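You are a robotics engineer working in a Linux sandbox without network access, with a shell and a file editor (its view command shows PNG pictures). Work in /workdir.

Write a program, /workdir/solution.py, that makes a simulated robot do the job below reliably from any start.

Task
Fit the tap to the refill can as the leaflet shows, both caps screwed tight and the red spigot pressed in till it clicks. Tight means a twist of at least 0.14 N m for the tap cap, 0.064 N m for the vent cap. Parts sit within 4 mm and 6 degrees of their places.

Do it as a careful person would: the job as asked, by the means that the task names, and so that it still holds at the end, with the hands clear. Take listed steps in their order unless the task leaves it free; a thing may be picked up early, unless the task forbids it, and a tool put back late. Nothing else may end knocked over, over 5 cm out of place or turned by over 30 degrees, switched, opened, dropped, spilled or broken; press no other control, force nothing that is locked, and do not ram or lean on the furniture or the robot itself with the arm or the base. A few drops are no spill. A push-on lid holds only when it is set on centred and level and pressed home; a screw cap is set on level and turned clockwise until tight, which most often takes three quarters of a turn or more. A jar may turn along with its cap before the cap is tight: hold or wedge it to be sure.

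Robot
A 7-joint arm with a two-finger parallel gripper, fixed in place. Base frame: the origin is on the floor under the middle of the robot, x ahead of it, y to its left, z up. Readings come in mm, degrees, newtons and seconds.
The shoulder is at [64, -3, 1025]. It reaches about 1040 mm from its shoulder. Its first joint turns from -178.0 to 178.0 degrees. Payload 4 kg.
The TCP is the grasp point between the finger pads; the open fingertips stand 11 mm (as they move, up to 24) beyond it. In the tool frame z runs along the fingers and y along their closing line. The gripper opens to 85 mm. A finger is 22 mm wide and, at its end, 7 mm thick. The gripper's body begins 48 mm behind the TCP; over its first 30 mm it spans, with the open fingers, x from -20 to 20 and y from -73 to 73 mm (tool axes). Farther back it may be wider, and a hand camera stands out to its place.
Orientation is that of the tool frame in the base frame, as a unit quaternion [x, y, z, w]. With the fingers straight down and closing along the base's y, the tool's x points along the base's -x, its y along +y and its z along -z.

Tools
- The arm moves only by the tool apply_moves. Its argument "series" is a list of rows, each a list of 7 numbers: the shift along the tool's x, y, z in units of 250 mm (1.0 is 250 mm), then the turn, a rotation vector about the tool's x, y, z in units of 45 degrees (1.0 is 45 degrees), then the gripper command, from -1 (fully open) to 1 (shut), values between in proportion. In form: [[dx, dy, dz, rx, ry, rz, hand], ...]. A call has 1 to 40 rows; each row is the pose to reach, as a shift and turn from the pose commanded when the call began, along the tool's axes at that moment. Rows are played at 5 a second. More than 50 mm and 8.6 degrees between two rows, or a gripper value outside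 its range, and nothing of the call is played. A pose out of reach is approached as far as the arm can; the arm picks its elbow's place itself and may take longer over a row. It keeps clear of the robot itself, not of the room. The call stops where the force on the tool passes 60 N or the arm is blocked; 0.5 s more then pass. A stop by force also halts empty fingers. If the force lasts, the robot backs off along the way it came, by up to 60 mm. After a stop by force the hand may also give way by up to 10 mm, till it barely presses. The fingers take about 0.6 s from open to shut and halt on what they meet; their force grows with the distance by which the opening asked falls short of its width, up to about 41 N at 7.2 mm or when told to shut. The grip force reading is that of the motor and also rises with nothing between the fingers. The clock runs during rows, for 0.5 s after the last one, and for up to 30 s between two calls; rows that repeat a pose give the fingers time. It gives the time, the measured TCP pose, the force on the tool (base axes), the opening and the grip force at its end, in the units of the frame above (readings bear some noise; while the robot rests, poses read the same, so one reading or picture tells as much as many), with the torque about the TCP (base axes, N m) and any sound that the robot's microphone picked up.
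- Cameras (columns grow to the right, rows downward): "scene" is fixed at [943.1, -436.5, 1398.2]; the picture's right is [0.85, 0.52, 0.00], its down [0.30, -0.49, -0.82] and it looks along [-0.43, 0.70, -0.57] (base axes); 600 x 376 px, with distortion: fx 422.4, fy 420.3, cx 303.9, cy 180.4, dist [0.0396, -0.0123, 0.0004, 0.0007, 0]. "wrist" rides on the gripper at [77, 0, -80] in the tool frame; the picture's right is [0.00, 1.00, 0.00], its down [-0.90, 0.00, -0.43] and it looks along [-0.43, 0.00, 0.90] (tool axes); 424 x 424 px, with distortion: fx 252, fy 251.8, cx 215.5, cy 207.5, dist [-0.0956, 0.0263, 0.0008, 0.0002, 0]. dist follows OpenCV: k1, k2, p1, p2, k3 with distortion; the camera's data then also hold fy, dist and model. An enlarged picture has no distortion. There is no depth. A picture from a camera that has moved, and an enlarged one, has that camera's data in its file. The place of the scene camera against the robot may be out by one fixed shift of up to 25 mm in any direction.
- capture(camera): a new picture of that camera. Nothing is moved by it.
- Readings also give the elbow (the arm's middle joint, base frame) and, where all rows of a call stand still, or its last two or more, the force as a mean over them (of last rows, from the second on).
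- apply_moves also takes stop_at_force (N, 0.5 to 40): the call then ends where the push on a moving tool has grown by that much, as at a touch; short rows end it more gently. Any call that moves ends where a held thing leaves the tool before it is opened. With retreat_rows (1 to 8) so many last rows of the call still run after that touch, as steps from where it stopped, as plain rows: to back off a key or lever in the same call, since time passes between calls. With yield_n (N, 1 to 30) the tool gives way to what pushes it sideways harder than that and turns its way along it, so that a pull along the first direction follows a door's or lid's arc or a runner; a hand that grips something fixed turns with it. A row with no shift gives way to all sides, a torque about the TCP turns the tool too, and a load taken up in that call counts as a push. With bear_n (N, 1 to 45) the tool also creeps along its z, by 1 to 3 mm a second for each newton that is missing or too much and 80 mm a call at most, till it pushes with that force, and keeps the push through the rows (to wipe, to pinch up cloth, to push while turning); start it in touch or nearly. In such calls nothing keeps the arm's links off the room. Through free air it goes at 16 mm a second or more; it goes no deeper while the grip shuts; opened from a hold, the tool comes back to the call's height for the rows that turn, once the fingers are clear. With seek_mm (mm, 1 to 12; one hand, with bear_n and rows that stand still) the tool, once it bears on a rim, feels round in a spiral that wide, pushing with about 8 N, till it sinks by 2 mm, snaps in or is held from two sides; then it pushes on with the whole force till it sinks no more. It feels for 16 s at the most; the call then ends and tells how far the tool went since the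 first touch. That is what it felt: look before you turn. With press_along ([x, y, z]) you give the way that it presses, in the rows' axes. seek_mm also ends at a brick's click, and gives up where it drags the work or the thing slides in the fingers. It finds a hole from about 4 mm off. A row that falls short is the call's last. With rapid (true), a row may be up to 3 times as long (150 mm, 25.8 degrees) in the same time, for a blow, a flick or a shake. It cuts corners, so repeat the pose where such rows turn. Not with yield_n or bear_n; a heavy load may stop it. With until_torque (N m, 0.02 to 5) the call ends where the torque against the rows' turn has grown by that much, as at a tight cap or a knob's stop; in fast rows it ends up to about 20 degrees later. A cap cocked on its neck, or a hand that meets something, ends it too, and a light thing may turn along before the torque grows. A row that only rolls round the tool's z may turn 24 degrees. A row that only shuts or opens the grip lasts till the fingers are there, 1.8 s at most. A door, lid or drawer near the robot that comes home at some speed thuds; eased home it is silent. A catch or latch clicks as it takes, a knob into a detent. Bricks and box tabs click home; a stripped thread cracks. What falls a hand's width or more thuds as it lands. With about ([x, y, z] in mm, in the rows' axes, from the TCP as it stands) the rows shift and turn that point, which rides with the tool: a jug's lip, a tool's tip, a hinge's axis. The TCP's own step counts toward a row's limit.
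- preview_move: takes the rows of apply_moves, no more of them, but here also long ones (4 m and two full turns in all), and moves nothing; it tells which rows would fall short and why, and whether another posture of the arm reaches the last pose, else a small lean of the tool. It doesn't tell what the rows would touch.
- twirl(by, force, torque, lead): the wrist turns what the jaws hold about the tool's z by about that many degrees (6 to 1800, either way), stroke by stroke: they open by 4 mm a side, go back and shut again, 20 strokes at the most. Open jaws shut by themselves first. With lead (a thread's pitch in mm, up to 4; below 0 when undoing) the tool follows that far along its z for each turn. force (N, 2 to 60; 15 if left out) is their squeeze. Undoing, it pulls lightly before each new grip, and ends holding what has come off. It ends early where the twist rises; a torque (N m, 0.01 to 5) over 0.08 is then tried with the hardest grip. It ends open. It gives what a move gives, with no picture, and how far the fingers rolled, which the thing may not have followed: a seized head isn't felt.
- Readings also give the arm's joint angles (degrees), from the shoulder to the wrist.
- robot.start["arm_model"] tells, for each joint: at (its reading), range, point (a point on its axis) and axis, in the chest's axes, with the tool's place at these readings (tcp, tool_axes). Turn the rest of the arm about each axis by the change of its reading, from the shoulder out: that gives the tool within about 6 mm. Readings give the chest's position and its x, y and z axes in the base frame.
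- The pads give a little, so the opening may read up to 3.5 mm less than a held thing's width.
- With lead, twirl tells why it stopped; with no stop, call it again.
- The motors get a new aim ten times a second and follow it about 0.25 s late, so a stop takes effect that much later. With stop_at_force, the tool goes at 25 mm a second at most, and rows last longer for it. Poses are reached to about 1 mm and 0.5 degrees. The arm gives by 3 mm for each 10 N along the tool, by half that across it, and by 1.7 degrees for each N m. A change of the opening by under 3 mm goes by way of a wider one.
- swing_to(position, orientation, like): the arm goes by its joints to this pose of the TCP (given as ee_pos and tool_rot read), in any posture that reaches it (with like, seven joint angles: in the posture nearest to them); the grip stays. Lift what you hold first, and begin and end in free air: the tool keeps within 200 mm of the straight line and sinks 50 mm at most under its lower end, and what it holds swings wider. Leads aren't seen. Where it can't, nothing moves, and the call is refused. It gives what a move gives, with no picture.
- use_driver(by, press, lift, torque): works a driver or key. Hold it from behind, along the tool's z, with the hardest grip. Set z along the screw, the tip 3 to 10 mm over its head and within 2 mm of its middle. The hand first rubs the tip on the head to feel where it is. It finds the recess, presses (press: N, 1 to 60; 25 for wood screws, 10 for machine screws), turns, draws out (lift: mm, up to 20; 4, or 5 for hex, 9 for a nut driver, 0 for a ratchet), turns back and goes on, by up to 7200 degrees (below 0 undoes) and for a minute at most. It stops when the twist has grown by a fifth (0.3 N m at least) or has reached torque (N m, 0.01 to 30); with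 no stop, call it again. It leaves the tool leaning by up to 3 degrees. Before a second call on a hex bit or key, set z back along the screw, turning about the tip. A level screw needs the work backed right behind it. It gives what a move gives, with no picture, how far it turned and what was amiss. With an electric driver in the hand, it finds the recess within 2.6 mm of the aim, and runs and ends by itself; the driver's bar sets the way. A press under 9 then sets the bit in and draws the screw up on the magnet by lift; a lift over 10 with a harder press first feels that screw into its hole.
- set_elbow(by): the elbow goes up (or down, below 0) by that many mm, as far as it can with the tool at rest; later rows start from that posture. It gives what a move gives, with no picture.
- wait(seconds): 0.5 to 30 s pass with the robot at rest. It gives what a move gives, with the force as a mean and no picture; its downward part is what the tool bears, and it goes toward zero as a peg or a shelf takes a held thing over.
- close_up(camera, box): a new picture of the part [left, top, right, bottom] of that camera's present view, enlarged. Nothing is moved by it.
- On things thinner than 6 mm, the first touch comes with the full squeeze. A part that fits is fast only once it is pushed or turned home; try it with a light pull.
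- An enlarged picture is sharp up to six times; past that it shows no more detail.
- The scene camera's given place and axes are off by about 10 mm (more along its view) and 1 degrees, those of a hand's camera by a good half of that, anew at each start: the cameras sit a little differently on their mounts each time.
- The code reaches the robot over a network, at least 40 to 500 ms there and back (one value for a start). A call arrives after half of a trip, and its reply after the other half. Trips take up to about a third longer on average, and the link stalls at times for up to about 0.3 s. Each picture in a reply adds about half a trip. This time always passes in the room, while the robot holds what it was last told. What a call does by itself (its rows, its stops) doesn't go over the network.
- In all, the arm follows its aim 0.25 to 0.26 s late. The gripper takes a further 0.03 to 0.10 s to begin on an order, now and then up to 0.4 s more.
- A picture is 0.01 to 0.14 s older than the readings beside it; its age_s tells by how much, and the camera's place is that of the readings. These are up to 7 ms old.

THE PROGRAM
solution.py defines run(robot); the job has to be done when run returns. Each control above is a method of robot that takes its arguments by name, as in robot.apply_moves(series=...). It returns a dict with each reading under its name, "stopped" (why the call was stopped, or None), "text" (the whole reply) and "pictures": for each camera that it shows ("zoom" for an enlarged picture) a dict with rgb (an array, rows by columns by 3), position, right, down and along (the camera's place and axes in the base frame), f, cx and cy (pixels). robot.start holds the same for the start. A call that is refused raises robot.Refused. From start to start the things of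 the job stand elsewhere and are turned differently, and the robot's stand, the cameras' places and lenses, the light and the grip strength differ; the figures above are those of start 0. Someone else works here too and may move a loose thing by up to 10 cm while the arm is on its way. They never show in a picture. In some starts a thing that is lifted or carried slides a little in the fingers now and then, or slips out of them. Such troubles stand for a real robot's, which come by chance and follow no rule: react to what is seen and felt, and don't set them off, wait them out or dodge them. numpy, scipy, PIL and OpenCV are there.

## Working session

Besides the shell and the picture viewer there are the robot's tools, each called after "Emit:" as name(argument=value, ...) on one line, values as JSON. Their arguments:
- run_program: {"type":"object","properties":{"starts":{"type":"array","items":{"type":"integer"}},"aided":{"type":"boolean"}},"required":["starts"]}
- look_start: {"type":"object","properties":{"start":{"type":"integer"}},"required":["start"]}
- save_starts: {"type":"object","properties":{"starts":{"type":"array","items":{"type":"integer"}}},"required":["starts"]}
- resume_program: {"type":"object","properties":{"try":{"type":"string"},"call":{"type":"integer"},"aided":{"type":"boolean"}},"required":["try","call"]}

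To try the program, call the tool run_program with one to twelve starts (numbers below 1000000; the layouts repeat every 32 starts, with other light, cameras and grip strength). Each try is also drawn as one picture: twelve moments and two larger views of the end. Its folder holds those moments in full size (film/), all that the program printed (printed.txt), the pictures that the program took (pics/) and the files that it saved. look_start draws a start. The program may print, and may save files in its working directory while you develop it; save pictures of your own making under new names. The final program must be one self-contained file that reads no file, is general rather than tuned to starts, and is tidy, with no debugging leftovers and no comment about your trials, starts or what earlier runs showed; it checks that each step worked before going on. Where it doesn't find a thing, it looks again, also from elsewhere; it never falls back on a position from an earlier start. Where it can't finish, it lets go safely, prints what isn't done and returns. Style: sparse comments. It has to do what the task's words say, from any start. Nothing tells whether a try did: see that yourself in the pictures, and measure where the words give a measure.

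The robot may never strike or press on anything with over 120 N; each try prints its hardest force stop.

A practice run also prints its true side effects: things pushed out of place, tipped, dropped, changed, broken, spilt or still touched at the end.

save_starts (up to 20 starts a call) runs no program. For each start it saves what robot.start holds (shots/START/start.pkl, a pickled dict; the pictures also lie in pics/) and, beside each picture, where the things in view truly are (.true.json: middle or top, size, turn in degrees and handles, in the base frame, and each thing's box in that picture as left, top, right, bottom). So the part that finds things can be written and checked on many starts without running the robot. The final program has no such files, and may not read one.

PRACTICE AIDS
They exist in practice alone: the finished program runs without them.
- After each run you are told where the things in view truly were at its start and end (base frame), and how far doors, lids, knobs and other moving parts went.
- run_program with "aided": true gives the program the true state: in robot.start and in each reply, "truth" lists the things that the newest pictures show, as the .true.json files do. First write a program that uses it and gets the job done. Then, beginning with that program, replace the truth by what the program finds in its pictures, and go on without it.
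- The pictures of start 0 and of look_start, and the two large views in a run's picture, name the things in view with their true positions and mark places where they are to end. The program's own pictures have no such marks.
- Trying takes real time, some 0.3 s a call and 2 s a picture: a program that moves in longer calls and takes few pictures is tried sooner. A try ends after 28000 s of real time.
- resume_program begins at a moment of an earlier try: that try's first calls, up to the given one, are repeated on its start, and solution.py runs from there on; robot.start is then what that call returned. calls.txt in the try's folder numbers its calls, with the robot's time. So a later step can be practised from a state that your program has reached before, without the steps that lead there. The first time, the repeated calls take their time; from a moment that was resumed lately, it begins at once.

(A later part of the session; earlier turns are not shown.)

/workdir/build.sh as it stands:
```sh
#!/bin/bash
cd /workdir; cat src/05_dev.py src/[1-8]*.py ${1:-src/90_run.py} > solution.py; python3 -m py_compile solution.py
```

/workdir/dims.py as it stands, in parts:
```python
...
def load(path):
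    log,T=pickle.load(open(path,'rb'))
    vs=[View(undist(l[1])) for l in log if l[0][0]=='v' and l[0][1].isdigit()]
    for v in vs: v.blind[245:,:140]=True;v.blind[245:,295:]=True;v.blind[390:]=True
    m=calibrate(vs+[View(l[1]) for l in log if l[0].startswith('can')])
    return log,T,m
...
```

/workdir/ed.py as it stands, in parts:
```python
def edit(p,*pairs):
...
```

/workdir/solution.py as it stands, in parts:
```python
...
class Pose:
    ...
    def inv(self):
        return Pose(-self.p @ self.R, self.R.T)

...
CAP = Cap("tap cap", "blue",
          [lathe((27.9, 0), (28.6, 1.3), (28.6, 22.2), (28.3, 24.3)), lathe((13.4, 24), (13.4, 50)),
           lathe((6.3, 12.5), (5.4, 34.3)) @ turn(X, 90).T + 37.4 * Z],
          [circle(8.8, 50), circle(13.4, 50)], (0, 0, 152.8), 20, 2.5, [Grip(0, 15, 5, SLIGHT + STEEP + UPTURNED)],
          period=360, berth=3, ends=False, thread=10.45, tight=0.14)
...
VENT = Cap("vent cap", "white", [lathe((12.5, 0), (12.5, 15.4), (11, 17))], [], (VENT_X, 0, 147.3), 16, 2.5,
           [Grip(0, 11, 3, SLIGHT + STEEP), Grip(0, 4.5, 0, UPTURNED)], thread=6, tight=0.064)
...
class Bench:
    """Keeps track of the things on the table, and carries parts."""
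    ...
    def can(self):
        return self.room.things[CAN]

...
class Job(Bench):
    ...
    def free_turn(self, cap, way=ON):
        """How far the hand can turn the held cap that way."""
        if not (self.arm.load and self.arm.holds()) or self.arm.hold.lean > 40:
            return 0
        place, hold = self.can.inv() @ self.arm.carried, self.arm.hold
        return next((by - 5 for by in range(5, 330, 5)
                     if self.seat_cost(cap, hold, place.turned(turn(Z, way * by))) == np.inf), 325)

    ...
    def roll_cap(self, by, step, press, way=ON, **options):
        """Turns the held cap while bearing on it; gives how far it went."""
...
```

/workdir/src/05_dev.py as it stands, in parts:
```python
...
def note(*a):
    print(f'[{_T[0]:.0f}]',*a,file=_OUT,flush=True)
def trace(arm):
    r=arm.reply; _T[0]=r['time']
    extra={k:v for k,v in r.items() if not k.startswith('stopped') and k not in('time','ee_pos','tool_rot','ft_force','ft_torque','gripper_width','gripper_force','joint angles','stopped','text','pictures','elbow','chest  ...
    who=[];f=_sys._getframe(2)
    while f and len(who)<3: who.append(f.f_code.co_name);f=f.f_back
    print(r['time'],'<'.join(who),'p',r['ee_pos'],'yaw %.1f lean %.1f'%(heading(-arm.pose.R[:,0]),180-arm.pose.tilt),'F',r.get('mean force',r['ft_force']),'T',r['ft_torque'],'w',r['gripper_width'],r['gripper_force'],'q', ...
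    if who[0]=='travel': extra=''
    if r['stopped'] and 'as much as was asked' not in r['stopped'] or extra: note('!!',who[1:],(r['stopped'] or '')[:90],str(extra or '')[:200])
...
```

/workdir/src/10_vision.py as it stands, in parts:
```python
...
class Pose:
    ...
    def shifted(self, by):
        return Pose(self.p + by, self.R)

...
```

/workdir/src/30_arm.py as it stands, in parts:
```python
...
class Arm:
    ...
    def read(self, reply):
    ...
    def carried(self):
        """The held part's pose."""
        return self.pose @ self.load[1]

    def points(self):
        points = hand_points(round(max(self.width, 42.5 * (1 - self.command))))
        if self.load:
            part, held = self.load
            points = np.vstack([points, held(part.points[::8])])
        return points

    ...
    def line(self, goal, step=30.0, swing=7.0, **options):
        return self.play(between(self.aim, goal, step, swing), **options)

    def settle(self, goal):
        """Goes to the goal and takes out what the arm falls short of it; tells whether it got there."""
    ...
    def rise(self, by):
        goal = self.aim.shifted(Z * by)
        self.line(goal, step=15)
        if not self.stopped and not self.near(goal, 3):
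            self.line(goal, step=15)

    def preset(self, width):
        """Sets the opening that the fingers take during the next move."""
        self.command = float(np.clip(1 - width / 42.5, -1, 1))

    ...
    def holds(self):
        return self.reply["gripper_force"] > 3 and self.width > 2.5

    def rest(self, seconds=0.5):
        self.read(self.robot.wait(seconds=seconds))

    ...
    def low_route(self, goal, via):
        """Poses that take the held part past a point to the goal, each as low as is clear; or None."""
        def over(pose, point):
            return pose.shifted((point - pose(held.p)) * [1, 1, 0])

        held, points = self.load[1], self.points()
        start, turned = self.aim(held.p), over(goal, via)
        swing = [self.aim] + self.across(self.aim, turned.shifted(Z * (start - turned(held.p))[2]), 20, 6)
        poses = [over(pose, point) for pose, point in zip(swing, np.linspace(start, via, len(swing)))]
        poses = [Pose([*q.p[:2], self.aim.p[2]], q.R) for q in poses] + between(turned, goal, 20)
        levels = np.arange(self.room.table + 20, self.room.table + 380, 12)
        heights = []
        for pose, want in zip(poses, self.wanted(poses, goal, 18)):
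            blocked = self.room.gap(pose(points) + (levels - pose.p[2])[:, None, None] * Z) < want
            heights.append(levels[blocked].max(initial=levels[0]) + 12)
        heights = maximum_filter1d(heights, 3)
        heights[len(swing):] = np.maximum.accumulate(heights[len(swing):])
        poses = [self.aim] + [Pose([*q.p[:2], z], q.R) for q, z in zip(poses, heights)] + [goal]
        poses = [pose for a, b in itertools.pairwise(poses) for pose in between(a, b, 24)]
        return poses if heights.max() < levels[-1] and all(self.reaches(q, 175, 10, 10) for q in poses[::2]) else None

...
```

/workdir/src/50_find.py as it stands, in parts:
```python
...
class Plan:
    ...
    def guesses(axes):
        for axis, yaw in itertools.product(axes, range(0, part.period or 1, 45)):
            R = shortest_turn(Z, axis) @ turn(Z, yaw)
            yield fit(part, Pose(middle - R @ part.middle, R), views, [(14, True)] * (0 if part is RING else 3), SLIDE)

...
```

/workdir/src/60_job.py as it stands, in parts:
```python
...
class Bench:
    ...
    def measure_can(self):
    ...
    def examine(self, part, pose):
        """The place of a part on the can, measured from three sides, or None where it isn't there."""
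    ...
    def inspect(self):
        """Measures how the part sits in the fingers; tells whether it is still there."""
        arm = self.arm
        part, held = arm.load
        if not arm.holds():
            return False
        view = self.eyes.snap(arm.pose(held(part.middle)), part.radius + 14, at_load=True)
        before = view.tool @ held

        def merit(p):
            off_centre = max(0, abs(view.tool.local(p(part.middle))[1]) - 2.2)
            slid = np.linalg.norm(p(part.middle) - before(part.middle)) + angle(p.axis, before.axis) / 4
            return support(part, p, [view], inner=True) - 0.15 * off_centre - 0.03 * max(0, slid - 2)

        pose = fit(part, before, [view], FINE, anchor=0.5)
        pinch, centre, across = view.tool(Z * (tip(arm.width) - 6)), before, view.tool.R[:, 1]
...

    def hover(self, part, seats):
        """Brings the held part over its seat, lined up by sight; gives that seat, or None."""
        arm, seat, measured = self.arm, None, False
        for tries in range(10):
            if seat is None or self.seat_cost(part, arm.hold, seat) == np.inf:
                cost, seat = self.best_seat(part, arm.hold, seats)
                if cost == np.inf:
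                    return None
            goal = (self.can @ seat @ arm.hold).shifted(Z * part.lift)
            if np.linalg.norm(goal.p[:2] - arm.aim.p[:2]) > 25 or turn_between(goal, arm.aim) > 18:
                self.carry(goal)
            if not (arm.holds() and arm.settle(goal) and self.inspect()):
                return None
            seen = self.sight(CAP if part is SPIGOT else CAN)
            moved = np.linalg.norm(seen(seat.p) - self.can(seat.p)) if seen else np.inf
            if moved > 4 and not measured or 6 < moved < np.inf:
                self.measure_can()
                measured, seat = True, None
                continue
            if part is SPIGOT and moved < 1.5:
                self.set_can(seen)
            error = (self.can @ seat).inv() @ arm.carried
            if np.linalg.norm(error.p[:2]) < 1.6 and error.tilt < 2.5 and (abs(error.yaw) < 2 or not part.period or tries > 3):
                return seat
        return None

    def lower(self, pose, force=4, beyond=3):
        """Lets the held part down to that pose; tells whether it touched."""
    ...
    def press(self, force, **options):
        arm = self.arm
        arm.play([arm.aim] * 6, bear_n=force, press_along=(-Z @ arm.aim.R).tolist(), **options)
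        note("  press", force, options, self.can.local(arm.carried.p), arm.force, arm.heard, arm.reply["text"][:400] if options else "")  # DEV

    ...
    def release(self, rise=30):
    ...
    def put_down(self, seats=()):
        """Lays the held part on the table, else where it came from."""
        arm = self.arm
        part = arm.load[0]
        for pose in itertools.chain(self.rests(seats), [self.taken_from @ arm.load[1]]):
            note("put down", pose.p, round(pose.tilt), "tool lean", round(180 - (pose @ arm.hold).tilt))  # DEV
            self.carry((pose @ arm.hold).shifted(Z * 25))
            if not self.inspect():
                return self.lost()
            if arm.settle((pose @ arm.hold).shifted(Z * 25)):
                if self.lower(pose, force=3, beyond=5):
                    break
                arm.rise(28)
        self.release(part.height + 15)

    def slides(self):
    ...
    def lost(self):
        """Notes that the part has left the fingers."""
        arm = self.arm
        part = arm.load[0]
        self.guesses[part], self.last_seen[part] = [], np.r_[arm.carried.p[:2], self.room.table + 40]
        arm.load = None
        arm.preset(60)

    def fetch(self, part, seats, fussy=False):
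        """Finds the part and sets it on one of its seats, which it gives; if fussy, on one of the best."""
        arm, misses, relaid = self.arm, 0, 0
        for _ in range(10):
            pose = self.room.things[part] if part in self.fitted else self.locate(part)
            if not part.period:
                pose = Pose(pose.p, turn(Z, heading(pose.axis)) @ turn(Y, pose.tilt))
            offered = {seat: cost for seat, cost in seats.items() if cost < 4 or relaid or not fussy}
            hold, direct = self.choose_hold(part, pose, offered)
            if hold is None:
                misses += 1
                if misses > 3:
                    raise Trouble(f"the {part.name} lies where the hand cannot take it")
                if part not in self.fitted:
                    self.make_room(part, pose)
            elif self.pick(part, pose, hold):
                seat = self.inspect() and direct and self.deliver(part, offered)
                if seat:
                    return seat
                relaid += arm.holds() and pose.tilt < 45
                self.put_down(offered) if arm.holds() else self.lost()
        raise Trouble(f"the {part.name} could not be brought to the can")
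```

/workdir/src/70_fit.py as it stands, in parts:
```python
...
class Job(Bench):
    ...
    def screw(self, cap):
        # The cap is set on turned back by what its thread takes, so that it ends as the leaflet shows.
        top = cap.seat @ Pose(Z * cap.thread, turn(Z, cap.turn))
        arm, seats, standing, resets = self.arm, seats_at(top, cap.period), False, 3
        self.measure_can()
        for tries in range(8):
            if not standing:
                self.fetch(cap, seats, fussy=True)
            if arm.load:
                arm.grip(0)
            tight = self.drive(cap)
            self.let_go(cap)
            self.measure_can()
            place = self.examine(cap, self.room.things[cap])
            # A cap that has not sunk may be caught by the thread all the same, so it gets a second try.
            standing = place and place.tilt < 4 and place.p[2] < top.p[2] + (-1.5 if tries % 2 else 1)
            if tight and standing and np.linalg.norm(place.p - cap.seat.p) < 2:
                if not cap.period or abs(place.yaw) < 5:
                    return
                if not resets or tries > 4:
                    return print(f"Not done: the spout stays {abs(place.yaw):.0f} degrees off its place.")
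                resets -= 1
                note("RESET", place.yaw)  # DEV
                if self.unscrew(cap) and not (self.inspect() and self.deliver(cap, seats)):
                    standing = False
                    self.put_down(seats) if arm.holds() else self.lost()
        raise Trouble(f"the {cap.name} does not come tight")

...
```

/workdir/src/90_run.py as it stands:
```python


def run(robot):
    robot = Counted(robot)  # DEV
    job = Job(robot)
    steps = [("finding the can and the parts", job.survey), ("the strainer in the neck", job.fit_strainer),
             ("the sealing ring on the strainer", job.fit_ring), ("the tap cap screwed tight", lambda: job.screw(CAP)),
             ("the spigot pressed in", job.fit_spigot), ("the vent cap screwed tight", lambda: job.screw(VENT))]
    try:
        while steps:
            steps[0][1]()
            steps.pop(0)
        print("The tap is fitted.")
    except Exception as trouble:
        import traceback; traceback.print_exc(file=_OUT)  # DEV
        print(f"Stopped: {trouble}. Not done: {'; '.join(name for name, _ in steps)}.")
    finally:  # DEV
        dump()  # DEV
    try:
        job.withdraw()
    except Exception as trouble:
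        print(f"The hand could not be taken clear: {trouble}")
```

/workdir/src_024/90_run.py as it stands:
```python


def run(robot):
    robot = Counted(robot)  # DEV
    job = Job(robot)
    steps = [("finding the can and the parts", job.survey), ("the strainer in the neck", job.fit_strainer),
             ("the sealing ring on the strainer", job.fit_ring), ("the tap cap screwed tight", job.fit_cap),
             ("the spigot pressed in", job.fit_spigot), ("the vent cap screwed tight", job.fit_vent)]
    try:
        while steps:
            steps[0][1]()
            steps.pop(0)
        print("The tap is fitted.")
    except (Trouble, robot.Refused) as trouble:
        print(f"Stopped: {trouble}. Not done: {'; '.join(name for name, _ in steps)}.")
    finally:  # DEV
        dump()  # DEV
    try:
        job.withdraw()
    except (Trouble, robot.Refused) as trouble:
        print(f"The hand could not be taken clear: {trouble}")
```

```bash
cd /workdir; grep -n "class Solid" -A32 src/10_vision.py; grep -n "class Model" -A16 src/10_vision.py; python3 - <<'EOF'
import glob,re,numpy as np
out=[]
for f in glob.glob('runs/0[34]*_start*/trace.txt'):
    for l in open(f):
        p=l.split()
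        if len(p)>2 and (p[1].endswith('<carry') or p[1].endswith('<settle')):
            m=re.search(r' F \[(.*?)\].* w (\S+) (\S+)',l)
            F=np.array(eval(m[1]))
            if float(m[3])>3: out.append((round(np.linalg.norm(F),1),f[5:18],p[0],p[1],m[1],l[l.index('q ['):].split(']')[1][:60].strip()))
out.sort(reverse=True);print(len(out))
for o in [o for o in out if '046_start56' not in o[1]][:14]: print(o)
print([o for o in out if o[5] and '046_start56' not in o[1]][:20])
EOF
```

```text
121:class Solid:
122-    """A convex body."""
123-    SIDES = np.vstack([circle(1, 0, n=16), circle(0.5 ** 0.5, 0.5 ** 0.5, n=8), circle(0.5 ** 0.5, -0.5 ** 0.5, n=8), Z, -Z])
124-
125-    def __init__(self, points):
126-        hull = ConvexHull(points)
127-        self.points = points[hull.vertices]
128-        self.planes = np.unique(hull.equations.round(5), axis=0)
129-        self.extent = (self.points @ self.SIDES.T).max(0)
130-
131-    def gap(self, points):
132-        return (points @ self.SIDES.T - self.extent).max(-1)
133-
134-    def entry(self, eye, points):
135-        """How far before each point the ray from the eye enters the body; nan where it misses."""
136-        rays = points - eye
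137-        length = np.linalg.norm(rays, axis=1)
138-        slope = (rays / length[:, None]) @ self.planes[:, :3].T
139-        slope[np.abs(slope) < 1e-9] = 1e-9
140-        t = -(self.planes[:, :3] @ eye + self.planes[:, 3]) / slope
141-        enter = np.where(slope < 0, t, -np.inf).max(1)
142-        leave = np.where(slope > 0, t, np.inf).min(1)
143-        return np.where((enter < leave - 0.3) & (leave > 0), length - enter, np.nan)
144-
145-
146-class Model:
147-    """A thing made of convex bodies, with the rims that show as edges on it."""
148-
149-    def __init__(self, colour, bodies, rims=(), hole=None):
150-        self.colour, self.hole = colour, hole
151-        self.solids = [Solid(np.array(b, float)) for b in bodies]
152-        self.rims = list(rims)
153-        self.points = np.vstack([s.points for s in self.solids])
146:class Model:
147-    """A thing made of convex bodies, with the rims that show as edges on it."""
148-
149-    def __init__(self, colour, bodies, rims=(), hole=None):
150-        self.colour, self.hole = colour, hole
151-        self.solids = [Solid(np.array(b, float)) for b in bodies]
152-        self.rims = list(rims)
153-        self.points = np.vstack([s.points for s in self.solids])
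154-        self.radius = np.ptp(self.points, axis=0).max() / 2
155-        self.span = np.linalg.norm(self.points, axis=1).max()
156-        self.middle = Z * (self.points[:, 2].min() + self.points[:, 2].max()) / 2
157-
158-    def outlines(self, pose, view):
159-        for solid in self.solids:
160-            uv = view.project(pose(solid.points))
161-            order = cv2.convexHull(uv.astype(np.float32), returnPoints=False)[:, 0]
162-            yield solid.points[order], uv[order]
1507
(np.float64(22.1), '044_start54/t', '1189.0', 'play<line<settle', '0.0, 0.2, -22.1', '')
(np.float64(21.9), '044_start54/t', '1184.5', 'play<follow<carry', '0.38, -0.16, -21.88', '')
(np.float64(20.2), '044_start54/t', '1189.8', 'play<line<settle', '0.7, -0.2, -20.2', '')
(np.float64(16.2), '044_start54/t', '1190.7', 'play<line<settle', '1.4, -1.0, -16.1', '')
(np.float64(12.6), '044_start54/t', '1191.5', 'play<line<settle', '1.7, -1.8, -12.4', '')
(np.float64(6.2), '044_start54/t', '1252.4', 'play<follow<carry', '5.34, -1.34, 2.86', '')
(np.float64(2.9), '033_start65/t', '849.0', 'play<line<settle', '-0.4, -1.1, 2.7', 'stopped in row 15: the force on the tool passed its limit a')
(np.float64(2.9), '033_start65/t', '537.2', 'play<follow<carry', '-0.2, 0.5, 2.8', 'stopped in row 26: the held thing left the tool; the comman')
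(np.float64(2.6), '037_start106/', '482.5', 'play<follow<carry', '1.4, 1.2, 1.9', 'stopped in row 15: the held thing left the tool; the comman')
(np.float64(2.3), '045_start54/t', '178.1', 'play<line<settle', '-1.8, -0.7, -1.2', '')
(np.float64(2.1), '043_start58/t', '154.5', 'play<line<settle', '-1.9, 0.6, 0.6', '')
(np.float64(2.1), '038_start139/', '531.1', 'play<follow<carry', '0.1, -1.5, -1.4', '')
(np.float64(1.9), '046_start18/t', '995.9', 'play<line<settle', '-1.5, 1.0, 0.6', '')
(np.float64(1.9), '045_start104/', '1453.9', 'play<line<settle', '-0.4, 1.1, -1.5', '')
[(np.float64(2.9), '033_start65/t', '849.0', 'play<line<settle', '-0.4, -1.1, 2.7', 'stopped in row 15: the force on the tool passed its limit a'), (np.float64(2.9), '033_start65/t', '537.2', 'play<follow<carry', '-0.2, 0.5, 2.8', 'stopped in row 26: the held thing left the tool; the comman'), (np.float64(2.6), '037_start106/', '482.5', 'play<follow<carry', '1.4, 1.2, 1.9', 'stopped in row 15: the held thing left the tool; the comman'), (np.float64(1.5), '034_start98/t', '284.8', 'follow<travel<carry', '-1.1, 0.8, 0.7', "{'out of reach, approached as far as the arm can': 'row 1'"), (np.float64(1.3), '039_start139/', '706.3', 'follow<follow<carry', '0.6, -0.6, 1.0', "{'out of reach, approached as far as the arm can': 'row 1'"), (np.float64(1.3), '039_start133/', '598.8', 'follow<follow<carry', '0.2, -1.3, 0.0', "{'out of reach, approached as far as the arm can': 'row 1'"), (np.float64(1.2), '038_start133/', '613.1', 'follow<follow<carry', '1.1, 0.3, -0.3', "{'out of reach, approached as far as the arm can': 'row 1'"), (np.float64(1.2), '038_start132/', '1052.5', 'follow<follow<carry', '0.4, -1.1, 0.0', "{'out of reach, approached as far as the arm can': 'row 1'"), (np.float64(1.1), '034_start96/t', '670.6',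 'follow<carry<carry', '-0.6, -0.5, -0.8', "{'out of reach, approached as far as the arm can': 'row 1'"), (np.float64(1.0), '039_start131/', '324.5', 'follow<follow<carry', '0.1, -0.9, 0.5', "{'out of reach, approached as far as the arm can': 'row 1'"), (np.float64(0.8), '034_start98/t', '740.9', 'follow<carry<carry', '-0.3, -0.7, 0.0', "{'out of reach, approached as far as the arm can': 'row 1'"), (np.float64(0.8), '034_start98/t', '607.0', 'follow<travel<carry', '-0.2, -0.3, -0.7', "{'out of reach, approached as far as the arm can': 'row 1'"), (np.float64(0.8), '034_start110/', '704.2', 'follow<carry<carry', '0.5, 0.1, -0.6', "{'out of reach, approached as far as the arm can': 'row 1'"), (np.float64(0.7), '045_start96/t', '993.5', 'play<follow<carry', '-0.3, 0.0, -0.6', 'stopped in row 38: the held thing left the tool; the comman'), (np.float64(0.7), '040_start21/t', '500.2', 'play<follow<carry', '-0.5, -0.2, 0.5', 'stopped in row 19: the held thing left the tool; the comman'), (np.float64(0.6), '045_start71/t', '1994.0', 'play<follow<carry', '-0.5, 0.2, 0.2', 'stopped in row 19: the held thing left the tool; the comman'), (np.float64(0.6), '038_start132/', '777.6', 'follow<follow<carry', '-0.2, 0.4, -0.4', "{'out of reach, approached as far as the arm can': 'row 1'"), (np.float64(0.5), '039_start139/', '582.9', 'follow<follow<carry', '0.5, -0.1, 0.1', "{'out of reach, approached as far as the arm can': 'row 1'"), (np.float64(0.5), '033_start65/t', '623.7', 'follow<travel<carry', '0.0, -0.1, 0.5', "{'out of reach, approached as far as the arm can': 'row 1'"), (np.float64(0.4), '038_start140/', '672.1', 'follow<follow<carry', '0.0, 0.2, -0.4', "{'out of reach, approached as far as the arm can': 'row 1'")]
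```

```bash
cd /workdir; cp -r src src_048; cat ed.py; python3 - <<'EOF'
exec(open('/workdir/ed.py').read())
edit('30_arm.py',
("held(part.points[::8])])","held(part.points[::8]), held(part.points[4::16] * [0.6, 0.6, 1])])"),
("heights = maximum_filter1d(heights, 3)","heights = np.maximum(maximum_filter1d(heights, 3), min(self.aim.p[2], goal.p[2]))"),
('''    def rest(self, seconds=0.5):''','''    def hindered(self):
        return bool(self.stopped) or np.linalg.norm(self.force) > 6

    def rest(self, seconds=0.5):'''))
edit('60_job.py',
('''        part, held = arm.load
        if not arm.holds():
            return False
''','''        if not arm.holds():
            return False
        part, held = arm.load
'''),
('''    def hover(self, part, seats):''','''    def snagged(self):
        """Whether the held part has met something; it is then lifted clear, or let go where it is caught."""
        arm = self.arm
        if not (arm.holds() and arm.hindered()):
            return False
        note("!! snagged", arm.force, arm.stopped)  # DEV
        if arm.force[2] < -5 or not arm.line(arm.aim.shifted(Z * 40), step=5, stop_at_force=6) and arm.holds():
            self.press(2)
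            if arm.holds() and arm.force[2] > 1:
                self.release(arm.load[0].height + 15)
        self.measure_can()
        return True

    def hover(self, part, seats):'''),
('''            if not (arm.holds() and arm.settle(goal) and self.inspect()):
                return None
''','''            arrived = arm.holds() and not arm.hindered() and arm.settle(goal)
            if self.snagged() and arm.holds():
                seat = None
                continue
            if not (arrived and self.inspect()):
                return None
'''),
('''            if not self.inspect():
                return self.lost()
            if arm.settle((pose @ arm.hold).shifted(Z * 25)):
                if self.lower(pose, force=3, beyond=5):
                    break
                arm.rise(28)
        self.release(part.height + 15)
''','''            if self.snagged() and arm.holds():
                continue
            if not self.inspect():
                return self.lost()
            if arm.settle((pose @ arm.hold).shifted(Z * 25)):
                if self.lower(pose, force=3, beyond=5):
                    break
                arm.rise(28)
        else:
            arm.line(Pose([*arm.aim.p[:2], self.room.table], arm.aim.R), step=3, stop_at_force=3)
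        self.release(part.height + 15)
'''),
('''        part = arm.load[0]
        self.guesses[part], self.last_seen[part] = [], np.r_[arm.carried.p[:2], self.room.table + 40]
        arm.load = None
        arm.preset(60)
''','''        if arm.load:
            part = arm.load[0]
            self.guesses[part], self.last_seen[part] = [], np.r_[arm.carried.p[:2], self.room.table + 40]
            arm.load = None
            arm.preset(60)

    def on_its_neck(self, part, pose):
        """Whether it is a cap that stands on its neck, where the thread may hold it."""
        if not isinstance(part, Cap) or pose.tilt > 4 or not -2 < pose.p[2] - self.room.table - part.seat.p[2] < part.thread + 1:
            return False
        self.measure_can()
        return bool(self.examine(part, pose))
'''),
('''                self.put_down(offered) if arm.holds() else self.lost()
        raise''','''                self.put_down(offered) if arm.holds() else self.lost()
            elif self.on_its_neck(part, pose):
                return self.fitted[part]
        raise'''))
EOF
grep -n "def holds" -A3 src/30_arm.py; grep -n "\.rest(" src/*.py; cat src/40_eyes.py; cat e17.py
```

```text
def edit(p,*pairs):
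    p='/workdir/src/'+p;s=open(p).read()
    for a,b in pairs:
        if isinstance(a,tuple):
            i=s.index(a[0]);j=s.index(a[1],i) if a[1] else len(s);s=s[:i]+b+s[j:]
        else:
            assert s.count(a)==1,(p,a,s.count(a));s=s.replace(a,b)
    open(p,'w').write(s)
176:    def holds(self):
177-        return self.reply["gripper_force"] > 3 and self.width > 2.5
178-
179-    def hindered(self):


# ---------------------------------------------------------------- looking

def grown(mask, pixels):
    return cv2.distanceTransform((~mask).astype(np.uint8), cv2.DIST_L2, 3) <= pixels


def largest_blob(view, colour):
    """The middle and area of the largest patch of that colour, and whether all of it is in view."""
    count, labels, stats, middles = cv2.connectedComponentsWithStats((view.shade(colour) > 0.5).astype(np.uint8))
    if count < 2:
        return None, 0, False
    k = 1 + stats[1:, cv2.CC_STAT_AREA].argmax()
    rim = grown(labels == k, 3)
    whole = not (rim & view.blind).any() and not rim[[0, -1]].any() and not rim[:, [0, -1]].any()
    return middles[k], stats[k, cv2.CC_STAT_AREA], whole


def guess_can(views):
    """Roughly where the can is, from the size of the largest yellow patch."""
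    best = None
    for view in views:
        middle, area, _ = largest_blob(view, "yellow")
        size = np.sqrt(area) / view.f
        if size > 0.07 and (best is None or size > best[0]):
            best = size, view.pose(view.rays(middle) * 165 / size)


class Eyes:
    """The hand camera."""
    SIGHT = unit(np.array([0, -0.28, 1]))

    def __init__(self, robot, arm, room):
        self.robot, self.arm, self.room = robot, arm, room
        self.lens = robot.start["pictures"]["wrist"]
        self.given = arm.pose.inv() @ View(self.lens).given
        self.mount, self.known = Pose(), np.diag([3.6, 3.6, 1.4, 0.3, 0.3, 0.2])

    def attune(self, model, pose, views):
        """Refines the camera's place along with a thing's pose in pictures from three sides; gives that pose."""
        def remount(mount):
            for view in views:
                view.pose = view.given @ mount

        mount, better, moved = self.mount, pose, np.zeros(6)
        for reach, by_colour in FINE:
            remount(mount)
            step, known = robust_step(misses(model, better, views, reach, by_colour), np.eye(12), reach,
                                      block_diag(0.15 * ANY, self.known), np.r_[np.zeros(6), self.known @ moved])
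            moved += step[6:]
            mount, better = mount @ nudge(step[6:]), stepped(model, better, step)
        remount(mount)
        note("  attune", moved, [round(support(model, better, [view]), 2) for view in views])  # DEV
        if len(views) < 3 or min(support(model, better, [view]) for view in views) < 0.7:
            remount(self.mount)
            return pose
        self.mount, self.known = mount, np.linalg.inv(np.linalg.inv(known)[6:, 6:])
        return better

    def snap(self, point=None, radius=None, at_load=False):
        """A picture of the whole view, or an enlarged one of a ball round a point."""
        rows, columns = self.lens["rgb"].shape[:2]
        corner, side = np.zeros(2), min(rows, columns)
        if radius:
            v = (self.arm.pose @ self.given @ self.mount).local(point)
            xy, depth = v[:2] / max(v[2], 20), max(v[2], 20)
            xy = xy * (1 + self.lens["dist"][0] * min(xy @ xy, 1))
            side = np.clip(2 * radius * self.lens["f"] / depth, 70, side)
            middle = xy * self.lens["f"] + [self.lens["cx"], self.lens["cy"]]
            corner = np.clip(middle - side / 2, 0, [columns - side, rows - side])
        reply = self.robot.close_up(camera="wrist", box=[int(c) for c in (*corner, *(corner + side))])
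        view = View(reply["pictures"]["zoom"])
        view.tool = Pose(self.arm.pose.p, view.given.R @ self.given.R.T)
        view.given = view.tool @ self.given
        view.pose = view.given @ self.mount
        hand = Model("black", [*finger_bodies(self.arm.width), lathe((40, -75), (40, -67))])
        margin = 1.3 if self.mount.p.any() else 9
        view.blind = grown(hand.mask(view.tool, view), margin * view.f / 110)
        if self.arm.load and not at_load:
            part, held = self.arm.load
            view.blind |= grown(part.mask(view.tool @ held, view), 4 * view.f / 110)
        keep(_sys._getframe(1).f_code.co_name + "<" + _sys._getframe(2).f_code.co_name, view)  # DEV
        return view

    def viewpoint(self, point, distance, elevations, unlike=(), subject=None):
        """A nearby, clear pose of the tool that looks at the point, from another side than before."""
        arm, options = self.arm, []
        camera = (self.given @ self.mount).inv()
        for bearing, elevation in itertools.product(range(0, 360, 20), elevations):
            back = turn(Z, bearing) @ turn(Y, -elevation) @ X
            apart = min([angle(back, v.pose.p - point) for v in unlike], default=90)
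            for spin in range(0, 360, 30):
                tool = Pose(point + back * distance, turn(back, spin) @ shortest_turn(self.SIGHT, -back)) @ camera
                if arm.reaches(tool, 140, 40):
                    cost = (abs(arm.roll(tool) - arm.joints[6]) / 150 + np.linalg.norm(tool.p - arm.pose.p) / 400
                            + max(0, 42 - apart) / 5 + angle(tool.axis, -Z) / 60)
                    options.append((cost, len(options), tool, back))
        points = arm.points()
        for _, _, tool, back in sorted(options):
            sight = point + back * np.arange(45, distance, 15)[:, None]
            if self.room.gap(tool(points)) > 30 and self.room.gap(sight, [subject], table=False) > 18:
                return tool
        return None

    def look(self, point, radius, count, distance=240, elevations=(55, 65, 75), subject=None, before=()):
        """Enlarged pictures of a place from several sides."""
        views = []
        for _ in range(count):
            for far, angles in ((distance, elevations), (distance + 70, range(35, 90, 10))):
                tool = self.viewpoint(point, far, angles, [*before, *views], subject)
                if tool:
                    self.arm.travel(tool)
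                    views.append(self.snap(point, radius))
                    break
        return views

    def overview(self, bearing, radius, lean, roll, lower=0):
        """A wide picture from high up, at that bearing from the robot."""
        arm, out = self.arm, turn(Z, bearing)
        tool = arm.rolled(arm.shoulder + out @ [radius, 0, 130 - lower], out @ unit(np.array([*lean, -1.0])), roll)
        arm.travel(tool)
        return self.snap()
# dev: injected drops and mis-aimed insertions
_follow,_lower,_fetch=Arm.follow,Bench.lower,Bench.fetch
_S={}
def follow(self,poses):
    part=self.load and self.load[0]
    if part in _S['drop'] and _sys._getframe(1).f_code.co_name=='carry':
        _S['drop'].remove(part);job=_S['job'];rng=_S['rng']
        P=np.array([q(self.load[1].p) for q in poses]);ok=np.flatnonzero((P[:,2]<job.room.table+_S['high'])&(P[:,:2]@job.room.edge[:2]+job.room.edge[2]<0))
        k=rng.choice(ok) if len(ok) else 0
        self.play(poses[:k+1])
        if part is not RING:
            for a in rng.permutation([55,-55,45,-45,35,-35]):
                q=self.aim.turned(turn(self.aim.R[:,1],a),self.carried(part.middle)).shifted(Z*15)
                if self.reaches(q) and job.room.gap(q(self.points()))>5: self.line(q);break
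        note('!! INJECTED DROP',part.name,self.carried.p,round(self.carried.tilt))
        c=self.command;self.grip(85);self.line(self.aim.shifted(Z*25));self.command=c;self.play([self.aim]*3)
        return False
    return _follow(self,poses)
def lower(self,pose,**o):
    part=self.arm.load[0]
    if part in _S['miss'] and _sys._getframe(1).f_code.co_name=='deliver':
        _S['miss'].remove(part);pose=pose.shifted(turn(Z,_S['rng'].uniform(0,360))@[3.0,0,0]);note('!! INJECTED MISS',part.name)
    return _lower(self,pose,**o)
def fetch(self,part,seats,**o):
    if part is SPIGOT and _S.pop('across',0): seats={s:c for s,c in seats.items() if c>10};note('!! INJECTED ACROSS')
    return _fetch(self,part,seats,**o)
Arm.follow,Bench.lower,Bench.fetch=follow,lower,fetch
_init=Job.__init__
def init(self,robot):
    _init(self,robot);rng=np.random.default_rng(int(abs(sum(robot.start['ee_pos']))*10+abs(robot.start['pictures']['wrist']['f'])*100))
    _S.update(job=self,rng=rng,drop=[p for p,c in zip(PARTS,DROP) if rng.random()<c],miss=[p for p in (CAP,SPIGOT,VENT) if rng.random()<MISS],across=rng.random()<ACROSS,high=HIGH)
Job.__init__=init
DROP,MISS,ACROSS,HIGH=(.5,.5,.5,.5,.5),.1,.0,230
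```

```bash
cd /workdir; python3 - <<'EOF'
exec(open('/workdir/ed.py').read())
edit('30_arm.py',('''    def rest(self, seconds=0.5):
        self.read(self.robot.wait(seconds=seconds))

''',''))
EOF
cat > e26.py <<'EOF'
# dev: a cap gets caught in its thread while it is lined up
_sight=Bench.sight
_S={}
def sight(self,model):
    arm=self.arm;part=arm.load and arm.load[0]
    seen=_sight(self,model)
    if part in _S['catch'] and _sys._getframe(1).f_code.co_name=='hover' and seen and np.linalg.norm(seen.p-self.can.p)<2:
        place=self.can.inv()@arm.carried
        if np.linalg.norm((place.p-part.seat.p)[:2])<1.6 and self.free_turn(part)>=40:
            _S['catch'].remove(part);up=arm.aim
            self.lower(self.can@part.seat.shifted(Z*part.thread),beyond=5)
            self.roll_cap(min(self.free_turn(part),110),6,6)
            note('!! INJECTED CATCH',part.name)
            arm.rise(14)
            arm.load=part,arm.load[1].shifted(np.array([2.5,0,0]))
    return seen
Bench.sight=sight
_init=Job.__init__
def init(self,robot):
    _init(self,robot);k=int(abs(sum(robot.start['ee_pos']))*10)%3
    _S.update(catch=[[CAP],[CAP,VENT],[]][k]);note('catch',k)
Job.__init__=init
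EOF
cat e26.py src/90_run.py > /tmp/r26.py; ./build.sh /tmp/r26.py; python3 -c "import ast;ast.parse(open('solution.py').read())"
```

```text
(no output)
```

Emit:
run_program(starts=[56,48,49,50,51,52])

```text
start 56: the program ran to its end; ended at 1601 s after 847 calls; force stops 0; side effects: none; picture: runs/049_start56/film.png
truly, at the start (base frame, mm): refill can middle [340.0, 561.0, 823.0], turned -67.0 degrees; strainer cup middle [690.0, 288.0, 771.0], turned -27.0 degrees; sealing ring middle [608.0, 213.0, 764.0], turned -44.0 degrees; tap cap middle [536.0, 458.0, 765.0], turned -165.0 degrees; tap spigot middle [762.0, 143.0, 761.0], turned -130.0 degrees; vent cap middle [564.0, 350.0, 748.0], turned 6.0 degrees
truly, at the end (base frame, mm): refill can middle [279.0, 479.0, 823.0], turned -124.0 degrees; sealing ring middle [289.0, 488.0, 887.0], turned -109.0 degrees; tap cap middle [311.0, 534.0, 918.0], turned -94.0 degrees; tap spigot middle [315.0, 534.0, 941.0], turned -93.0 degrees; vent cap middle [262.0, 455.0, 896.0], turned -63.0 degrees
Not done: the spout stays 29 degrees off its place.
The tap is fitted.

start 48: the program ran to its end; ended at 957 s after 454 calls; force stops 0; side effects: none; picture: runs/049_start48/film.png
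truly, at the start (base frame, mm): refill can middle [451.0, 438.0, 823.0], turned -105.0 degrees; strainer cup middle [749.0, 131.0, 771.0], turned -135.0 degrees; sealing ring middle [629.0, 89.0, 764.0], turned -58.0 degrees; tap cap middle [556.0, 286.0, 765.0], turned -51.0 degrees; tap spigot middle [727.0, 189.0, 771.0], turned -53.0 degrees; vent cap middle [812.0, 96.0, 758.0], turned -73.0 degrees; soap bar middle [67.0, 534.0, 751.0], turned -41.0 degrees; sample flask middle [133.0, 594.0, 750.0], turned -48.0 degrees
truly, at the end (base frame, mm): refill can middle [450.0, 437.0, 823.0], turned -105.0 degrees; tap cap middle [465.0, 503.0, 923.0], turned -153.0 degrees; tap spigot middle [727.0, 189.0, 771.0], turned -53.0 degrees; vent cap middle [812.0, 96.0, 758.0], turned -73.0 degrees; soap bar middle [67.0, 534.0, 751.0], turned -41.0 degrees; sample flask middle [133.0, 594.0, 750.0], turned -48.0 degrees
Stopped: the tap cap does not come tight. Not done: the tap cap screwed tight; the spigot pressed in; the vent cap screwed tight.

start 49: the program ran to its end; ended at 660 s after 377 calls; force stops 0; side effects: none; picture: runs/049_start49/film.png
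truly, at the start (base frame, mm): refill can middle [327.0, 430.0, 823.0], turned 105.0 degrees; strainer cup middle [754.0, 64.0, 761.0], turned -89.0 degrees; sealing ring middle [529.0, 175.0, 764.0], turned -41.0 degrees; tap cap middle [491.0, 328.0, 765.0], turned -115.0 degrees; tap spigot middle [580.0, 219.0, 771.0], turned 121.0 degrees; vent cap middle [431.0, 288.0, 748.0], turned -110.0 degrees; tap parts board middle [600.0, 192.0, 758.0], turned -41.0 degrees
truly, at the end (base frame, mm): refill can middle [330.0, 432.0, 823.0], turned 104.0 degrees; tap cap middle [349.0, 370.0, 918.0], turned 109.0 degrees; tap spigot middle [346.0, 369.0, 941.0], turned 110.0 degrees; vent cap middle [322.0, 461.0, 896.0], turned -122.0 degrees; tap parts board middle [600.0, 192.0, 758.0], turned -41.0 degrees
The tap is fitted.

start 50: the program ran to its end; ended at 794 s after 387 calls; force stops 0; side effects: none; picture: runs/049_start50/film.png
truly, at the start (base frame, mm): refill can middle [300.0, 508.0, 823.0], turned -97.0 degrees; strainer cup middle [613.0, 64.0, 761.0], turned 116.0 degrees; sealing ring middle [469.0, 205.0, 764.0], turned -49.0 degrees; tap cap middle [374.0, 341.0, 765.0], turned 93.0 degrees; tap spigot middle [563.0, 309.0, 771.0], turned 165.0 degrees; vent cap middle [709.0, 156.0, 748.0], turned -90.0 degrees; tap parts board middle [542.0, 212.0, 758.0], turned -49.0 degrees; tap leaflet middle [705.0, 401.0, 873.0], turned -47.0 degrees
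truly, at the end (base frame, mm): refill can middle [297.0, 508.0, 823.0], turned -99.0 degrees; tap cap middle [304.0, 573.0, 918.0], turned -100.0 degrees; vent cap middle [292.0, 479.0, 896.0], turned -59.0 degrees; tap parts board middle [542.0, 212.0, 758.0], turned -49.0 degrees; tap leaflet middle [705.0, 401.0, 873.0], turned -47.0 degrees
The tap is fitted.

start 51: the program ran to its end; ended at 562 s after 323 calls; force stops 0; side effects: none; picture: runs/049_start51/film.png
truly, at the start (base frame, mm): refill can middle [421.0, 474.0, 823.0], turned 126.0 degrees; strainer cup middle [573.0, 295.0, 761.0], turned 72.0 degrees; sealing ring middle [617.0, 134.0, 764.0], turned -44.0 degrees; tap cap middle [796.0, 28.0, 765.0], turned -68.0 degrees; tap spigot middle [681.0, 94.0, 771.0], turned -76.0 degrees; vent cap middle [408.0, 305.0, 748.0], turned 54.0 degrees
truly, at the end (base frame, mm): refill can middle [424.0, 476.0, 823.0], turned 124.0 degrees; tap cap middle [463.0, 424.0, 918.0], turned 124.0 degrees; tap spigot middle [460.0, 422.0, 941.0], turned -55.0 degrees; vent cap middle [407.0, 501.0, 896.0], turned 7.0 degrees
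The tap is fitted.

start 52: the program ran to its end; ended at 1109 s after 514 calls; force stops 0; side effects: none; picture: runs/049_start52/film.png
truly, at the start (base frame, mm): refill can middle [264.0, 557.0, 823.0], turned 97.0 degrees; strainer cup middle [460.0, 332.0, 761.0], turned -98.0 degrees; sealing ring middle [532.0, 168.0, 764.0], turned -45.0 degrees; tap cap middle [644.0, 216.0, 775.0], turned 30.0 degrees; tap spigot middle [467.0, 137.0, 761.0], turned -1.0 degrees; vent cap middle [519.0, 289.0, 748.0], turned 75.0 degrees
truly, at the end (base frame, mm): refill can middle [269.0, 549.0, 823.0], turned 87.0 degrees; tap cap middle [269.0, 484.0, 918.0], turned 88.0 degrees; tap spigot middle [265.0, 484.0, 941.0], turned -94.0 degrees; vent cap middle [270.0, 579.0, 896.0], turned -175.0 degrees
The tap is fitted.
```

```bash
cd /workdir; cat runs/049_start48/notes.txt | cut -c1-260 | tail -70
```

```text
[782]   attune [-0.    0.   -0.01  0.   -0.    0.01] [0.93, 0.78, 0.79]
[782] travel 15 30.0 [467.27 499.61 980.13] 135
[788]   target [-0.09  0.25  0.  ] -0.01 0.9 0.9
[788]   regrip lean 0 [ 0.   0.  -1.1] 13.3 0.88 0.88
[788]    check [-0.08 -0.27  0.  ] 0.91
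[788] travel 6 26.4 [ 463.18  421.07 1106.1 ] 121
[792] travel 14 100.0 [ 542.94  319.45 1038.91] 70
[797] travel 10 100.0 [ 394.92  296.58 1027.99] 79
[801]   attune [ 0.01  0.    0.01  0.01 -0.05 -0.03] [0.97, 0.94, 0.99]
[801] can [467.33 499.62 739.42] -105.35 sup [0.97, 0.94, 0.98]
[801] travel 12 100.0 [ 440.01  420.85 1041.91] 68
[806] travel 12 100.0 [ 515.44  416.64 1031.99] 55
[810] travel 12 100.0 [ 423.51  386.1  1002.53] 52
[815] examine tap cap [ -0.13  -0.25 157.68] tilt 0.1 yaw 54.6 0.9 0.84
[815]   attune [ 0.02  0.01 -0.    0.02 -0.07 -0.  ] [0.93, 0.86, 0.91]
[815] travel 27 26.4 [467.33 499.62 979.73] 138
[827]   target [-0.22  0.48  0.  ] 0.04 0.89 0.91
[827]   regrip lean 0 [ 0.    0.   -0.85] -9.5 0.85 0.88
[827]    check [-0.04 -0.32  0.  ] 0.93
[840] travel 7 29.7 [ 463.11  421.28 1105.83] 121
[843] travel 14 100.0 [ 542.86  319.68 1038.66] 70
[847] travel 10 100.0 [ 394.85  296.83 1027.74] 79
[853] !! ['travel', 'look']  {'out of reach, approached as far as the arm can': 'row 1'}
[853]   attune [-0.   -0.    0.   -0.    0.01 -0.04] [0.95, 0.97, 0.98]
[853] can [467.25 499.39 740.01] -105.29 sup [0.95, 0.95, 0.98]
[853] travel 12 100.0 [ 440.06  420.33 1041.49] 68
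[857] travel 12 100.0 [ 515.49  416.12 1031.59] 55
[862] travel 12 100.0 [ 423.57  385.59 1002.14] 52
[868] !! ['travel', 'look']  {'out of reach, approached as far as the arm can': 'row 1'}
[868] examine tap cap [ -0.33  -0.3  157.07] tilt 0.1 yaw 60.8 0.89 0.85
[868]   attune [-0.01 -0.01 -0.01 -0.03  0.03 -0.02] [0.92, 0.83, 0.92]
[868] travel 27 30.5 [467.25 499.39 979.7 ] 139
[878]   target [-0.08  1.05  0.  ] -0.05 0.71 0.9
[878]   regrip lean 0 [ 0.    0.   -1.38] -11.8 0.36 0.88
[878]    check [ 0.02 -0.9   0.  ] 0.92
[878] travel 7 26.6 [ 490.97  396.59 1097.91] 136
[882] travel 14 100.0 [ 542.9   320.04 1039.24] 70
[887] travel 15 100.0 [ 363.12  410.87 1083.94] 58
[892]   attune [ 0.    0.01  0.    0.03 -0.03  0.07] [0.97, 0.93, 0.95]
[892] can [467.35 499.43 739.75] -105.32 sup [0.97, 0.93, 0.94]
[892] travel 5 100.0 [ 437.92  460.81 1059.39] 58
[895] travel 12 100.0 [ 463.59  396.92 1025.26] 50
[900] travel 18 100.0 [ 468.2   441.42 1055.58] 139
[905] examine tap cap [ -0.28  -0.24 157.51] tilt 0.0 yaw 46.3 0.89 0.84
[905]   attune [ 0.    0.01  0.    0.03 -0.01 -0.02] [0.85, 0.87, 0.95]
[905] travel 7 26.0 [467.35 499.43 979.88] 136
[913]   target [-0.22  0.58  0.  ] -0.03 0.83 0.9
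[913]   regrip lean 0 [ 0.    0.   -1.12] -8.2 0.68 0.88
[913]    check [-0.07 -0.49  0.  ] 0.94
[925] travel 7 30.4 [ 463.11  421.21 1106.16] 121
[928] travel 14 100.0 [ 542.87  319.62 1038.98] 70
[933] travel 10 100.0 [ 394.85  296.76 1028.06] 79
[937]   attune [ 0.01  0.    0.01  0.03 -0.03 -0.01] [0.95, 0.94, 0.96]
[937] can [467.19 499.54 739.5 ] -105.28 sup [0.94, 0.93, 0.96]
[937] travel 12 100.0 [ 440.    420.48 1040.55] 68
[942] travel 12 100.0 [ 515.43  416.28 1030.65] 55
[946] travel 12 37.3 [ 398.26  504.88 1049.45] 37
[951] examine tap cap [  0.06  -0.18 157.94] tilt 0.1 yaw 22.1 0.88 0.84
[951]   attune [-0.    0.   -0.01 -0.   -0.01  0.03] [0.94, 0.77, 0.92]
Traceback (most recent call last):
  File "solution.py", line 2283, in run
    steps[0][1]()
    ~~~~~~~~~~~^^
  File "solution.py", line 2279, in <lambda>
    ("the sealing ring on the strainer", job.fit_ring), ("the tap cap screwed tight", lambda: job.screw(CAP)),
                                                                                              ~~~~~~~~~^^^^^
  File "solution.py", line 2211, in screw
    raise Trouble(f"the {cap.name} does not come tight")
<run_path>.Trouble: the tap cap does not come tight
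[951] travel 15 100.0 [ 266.9  327.1 1078.9] 122
```

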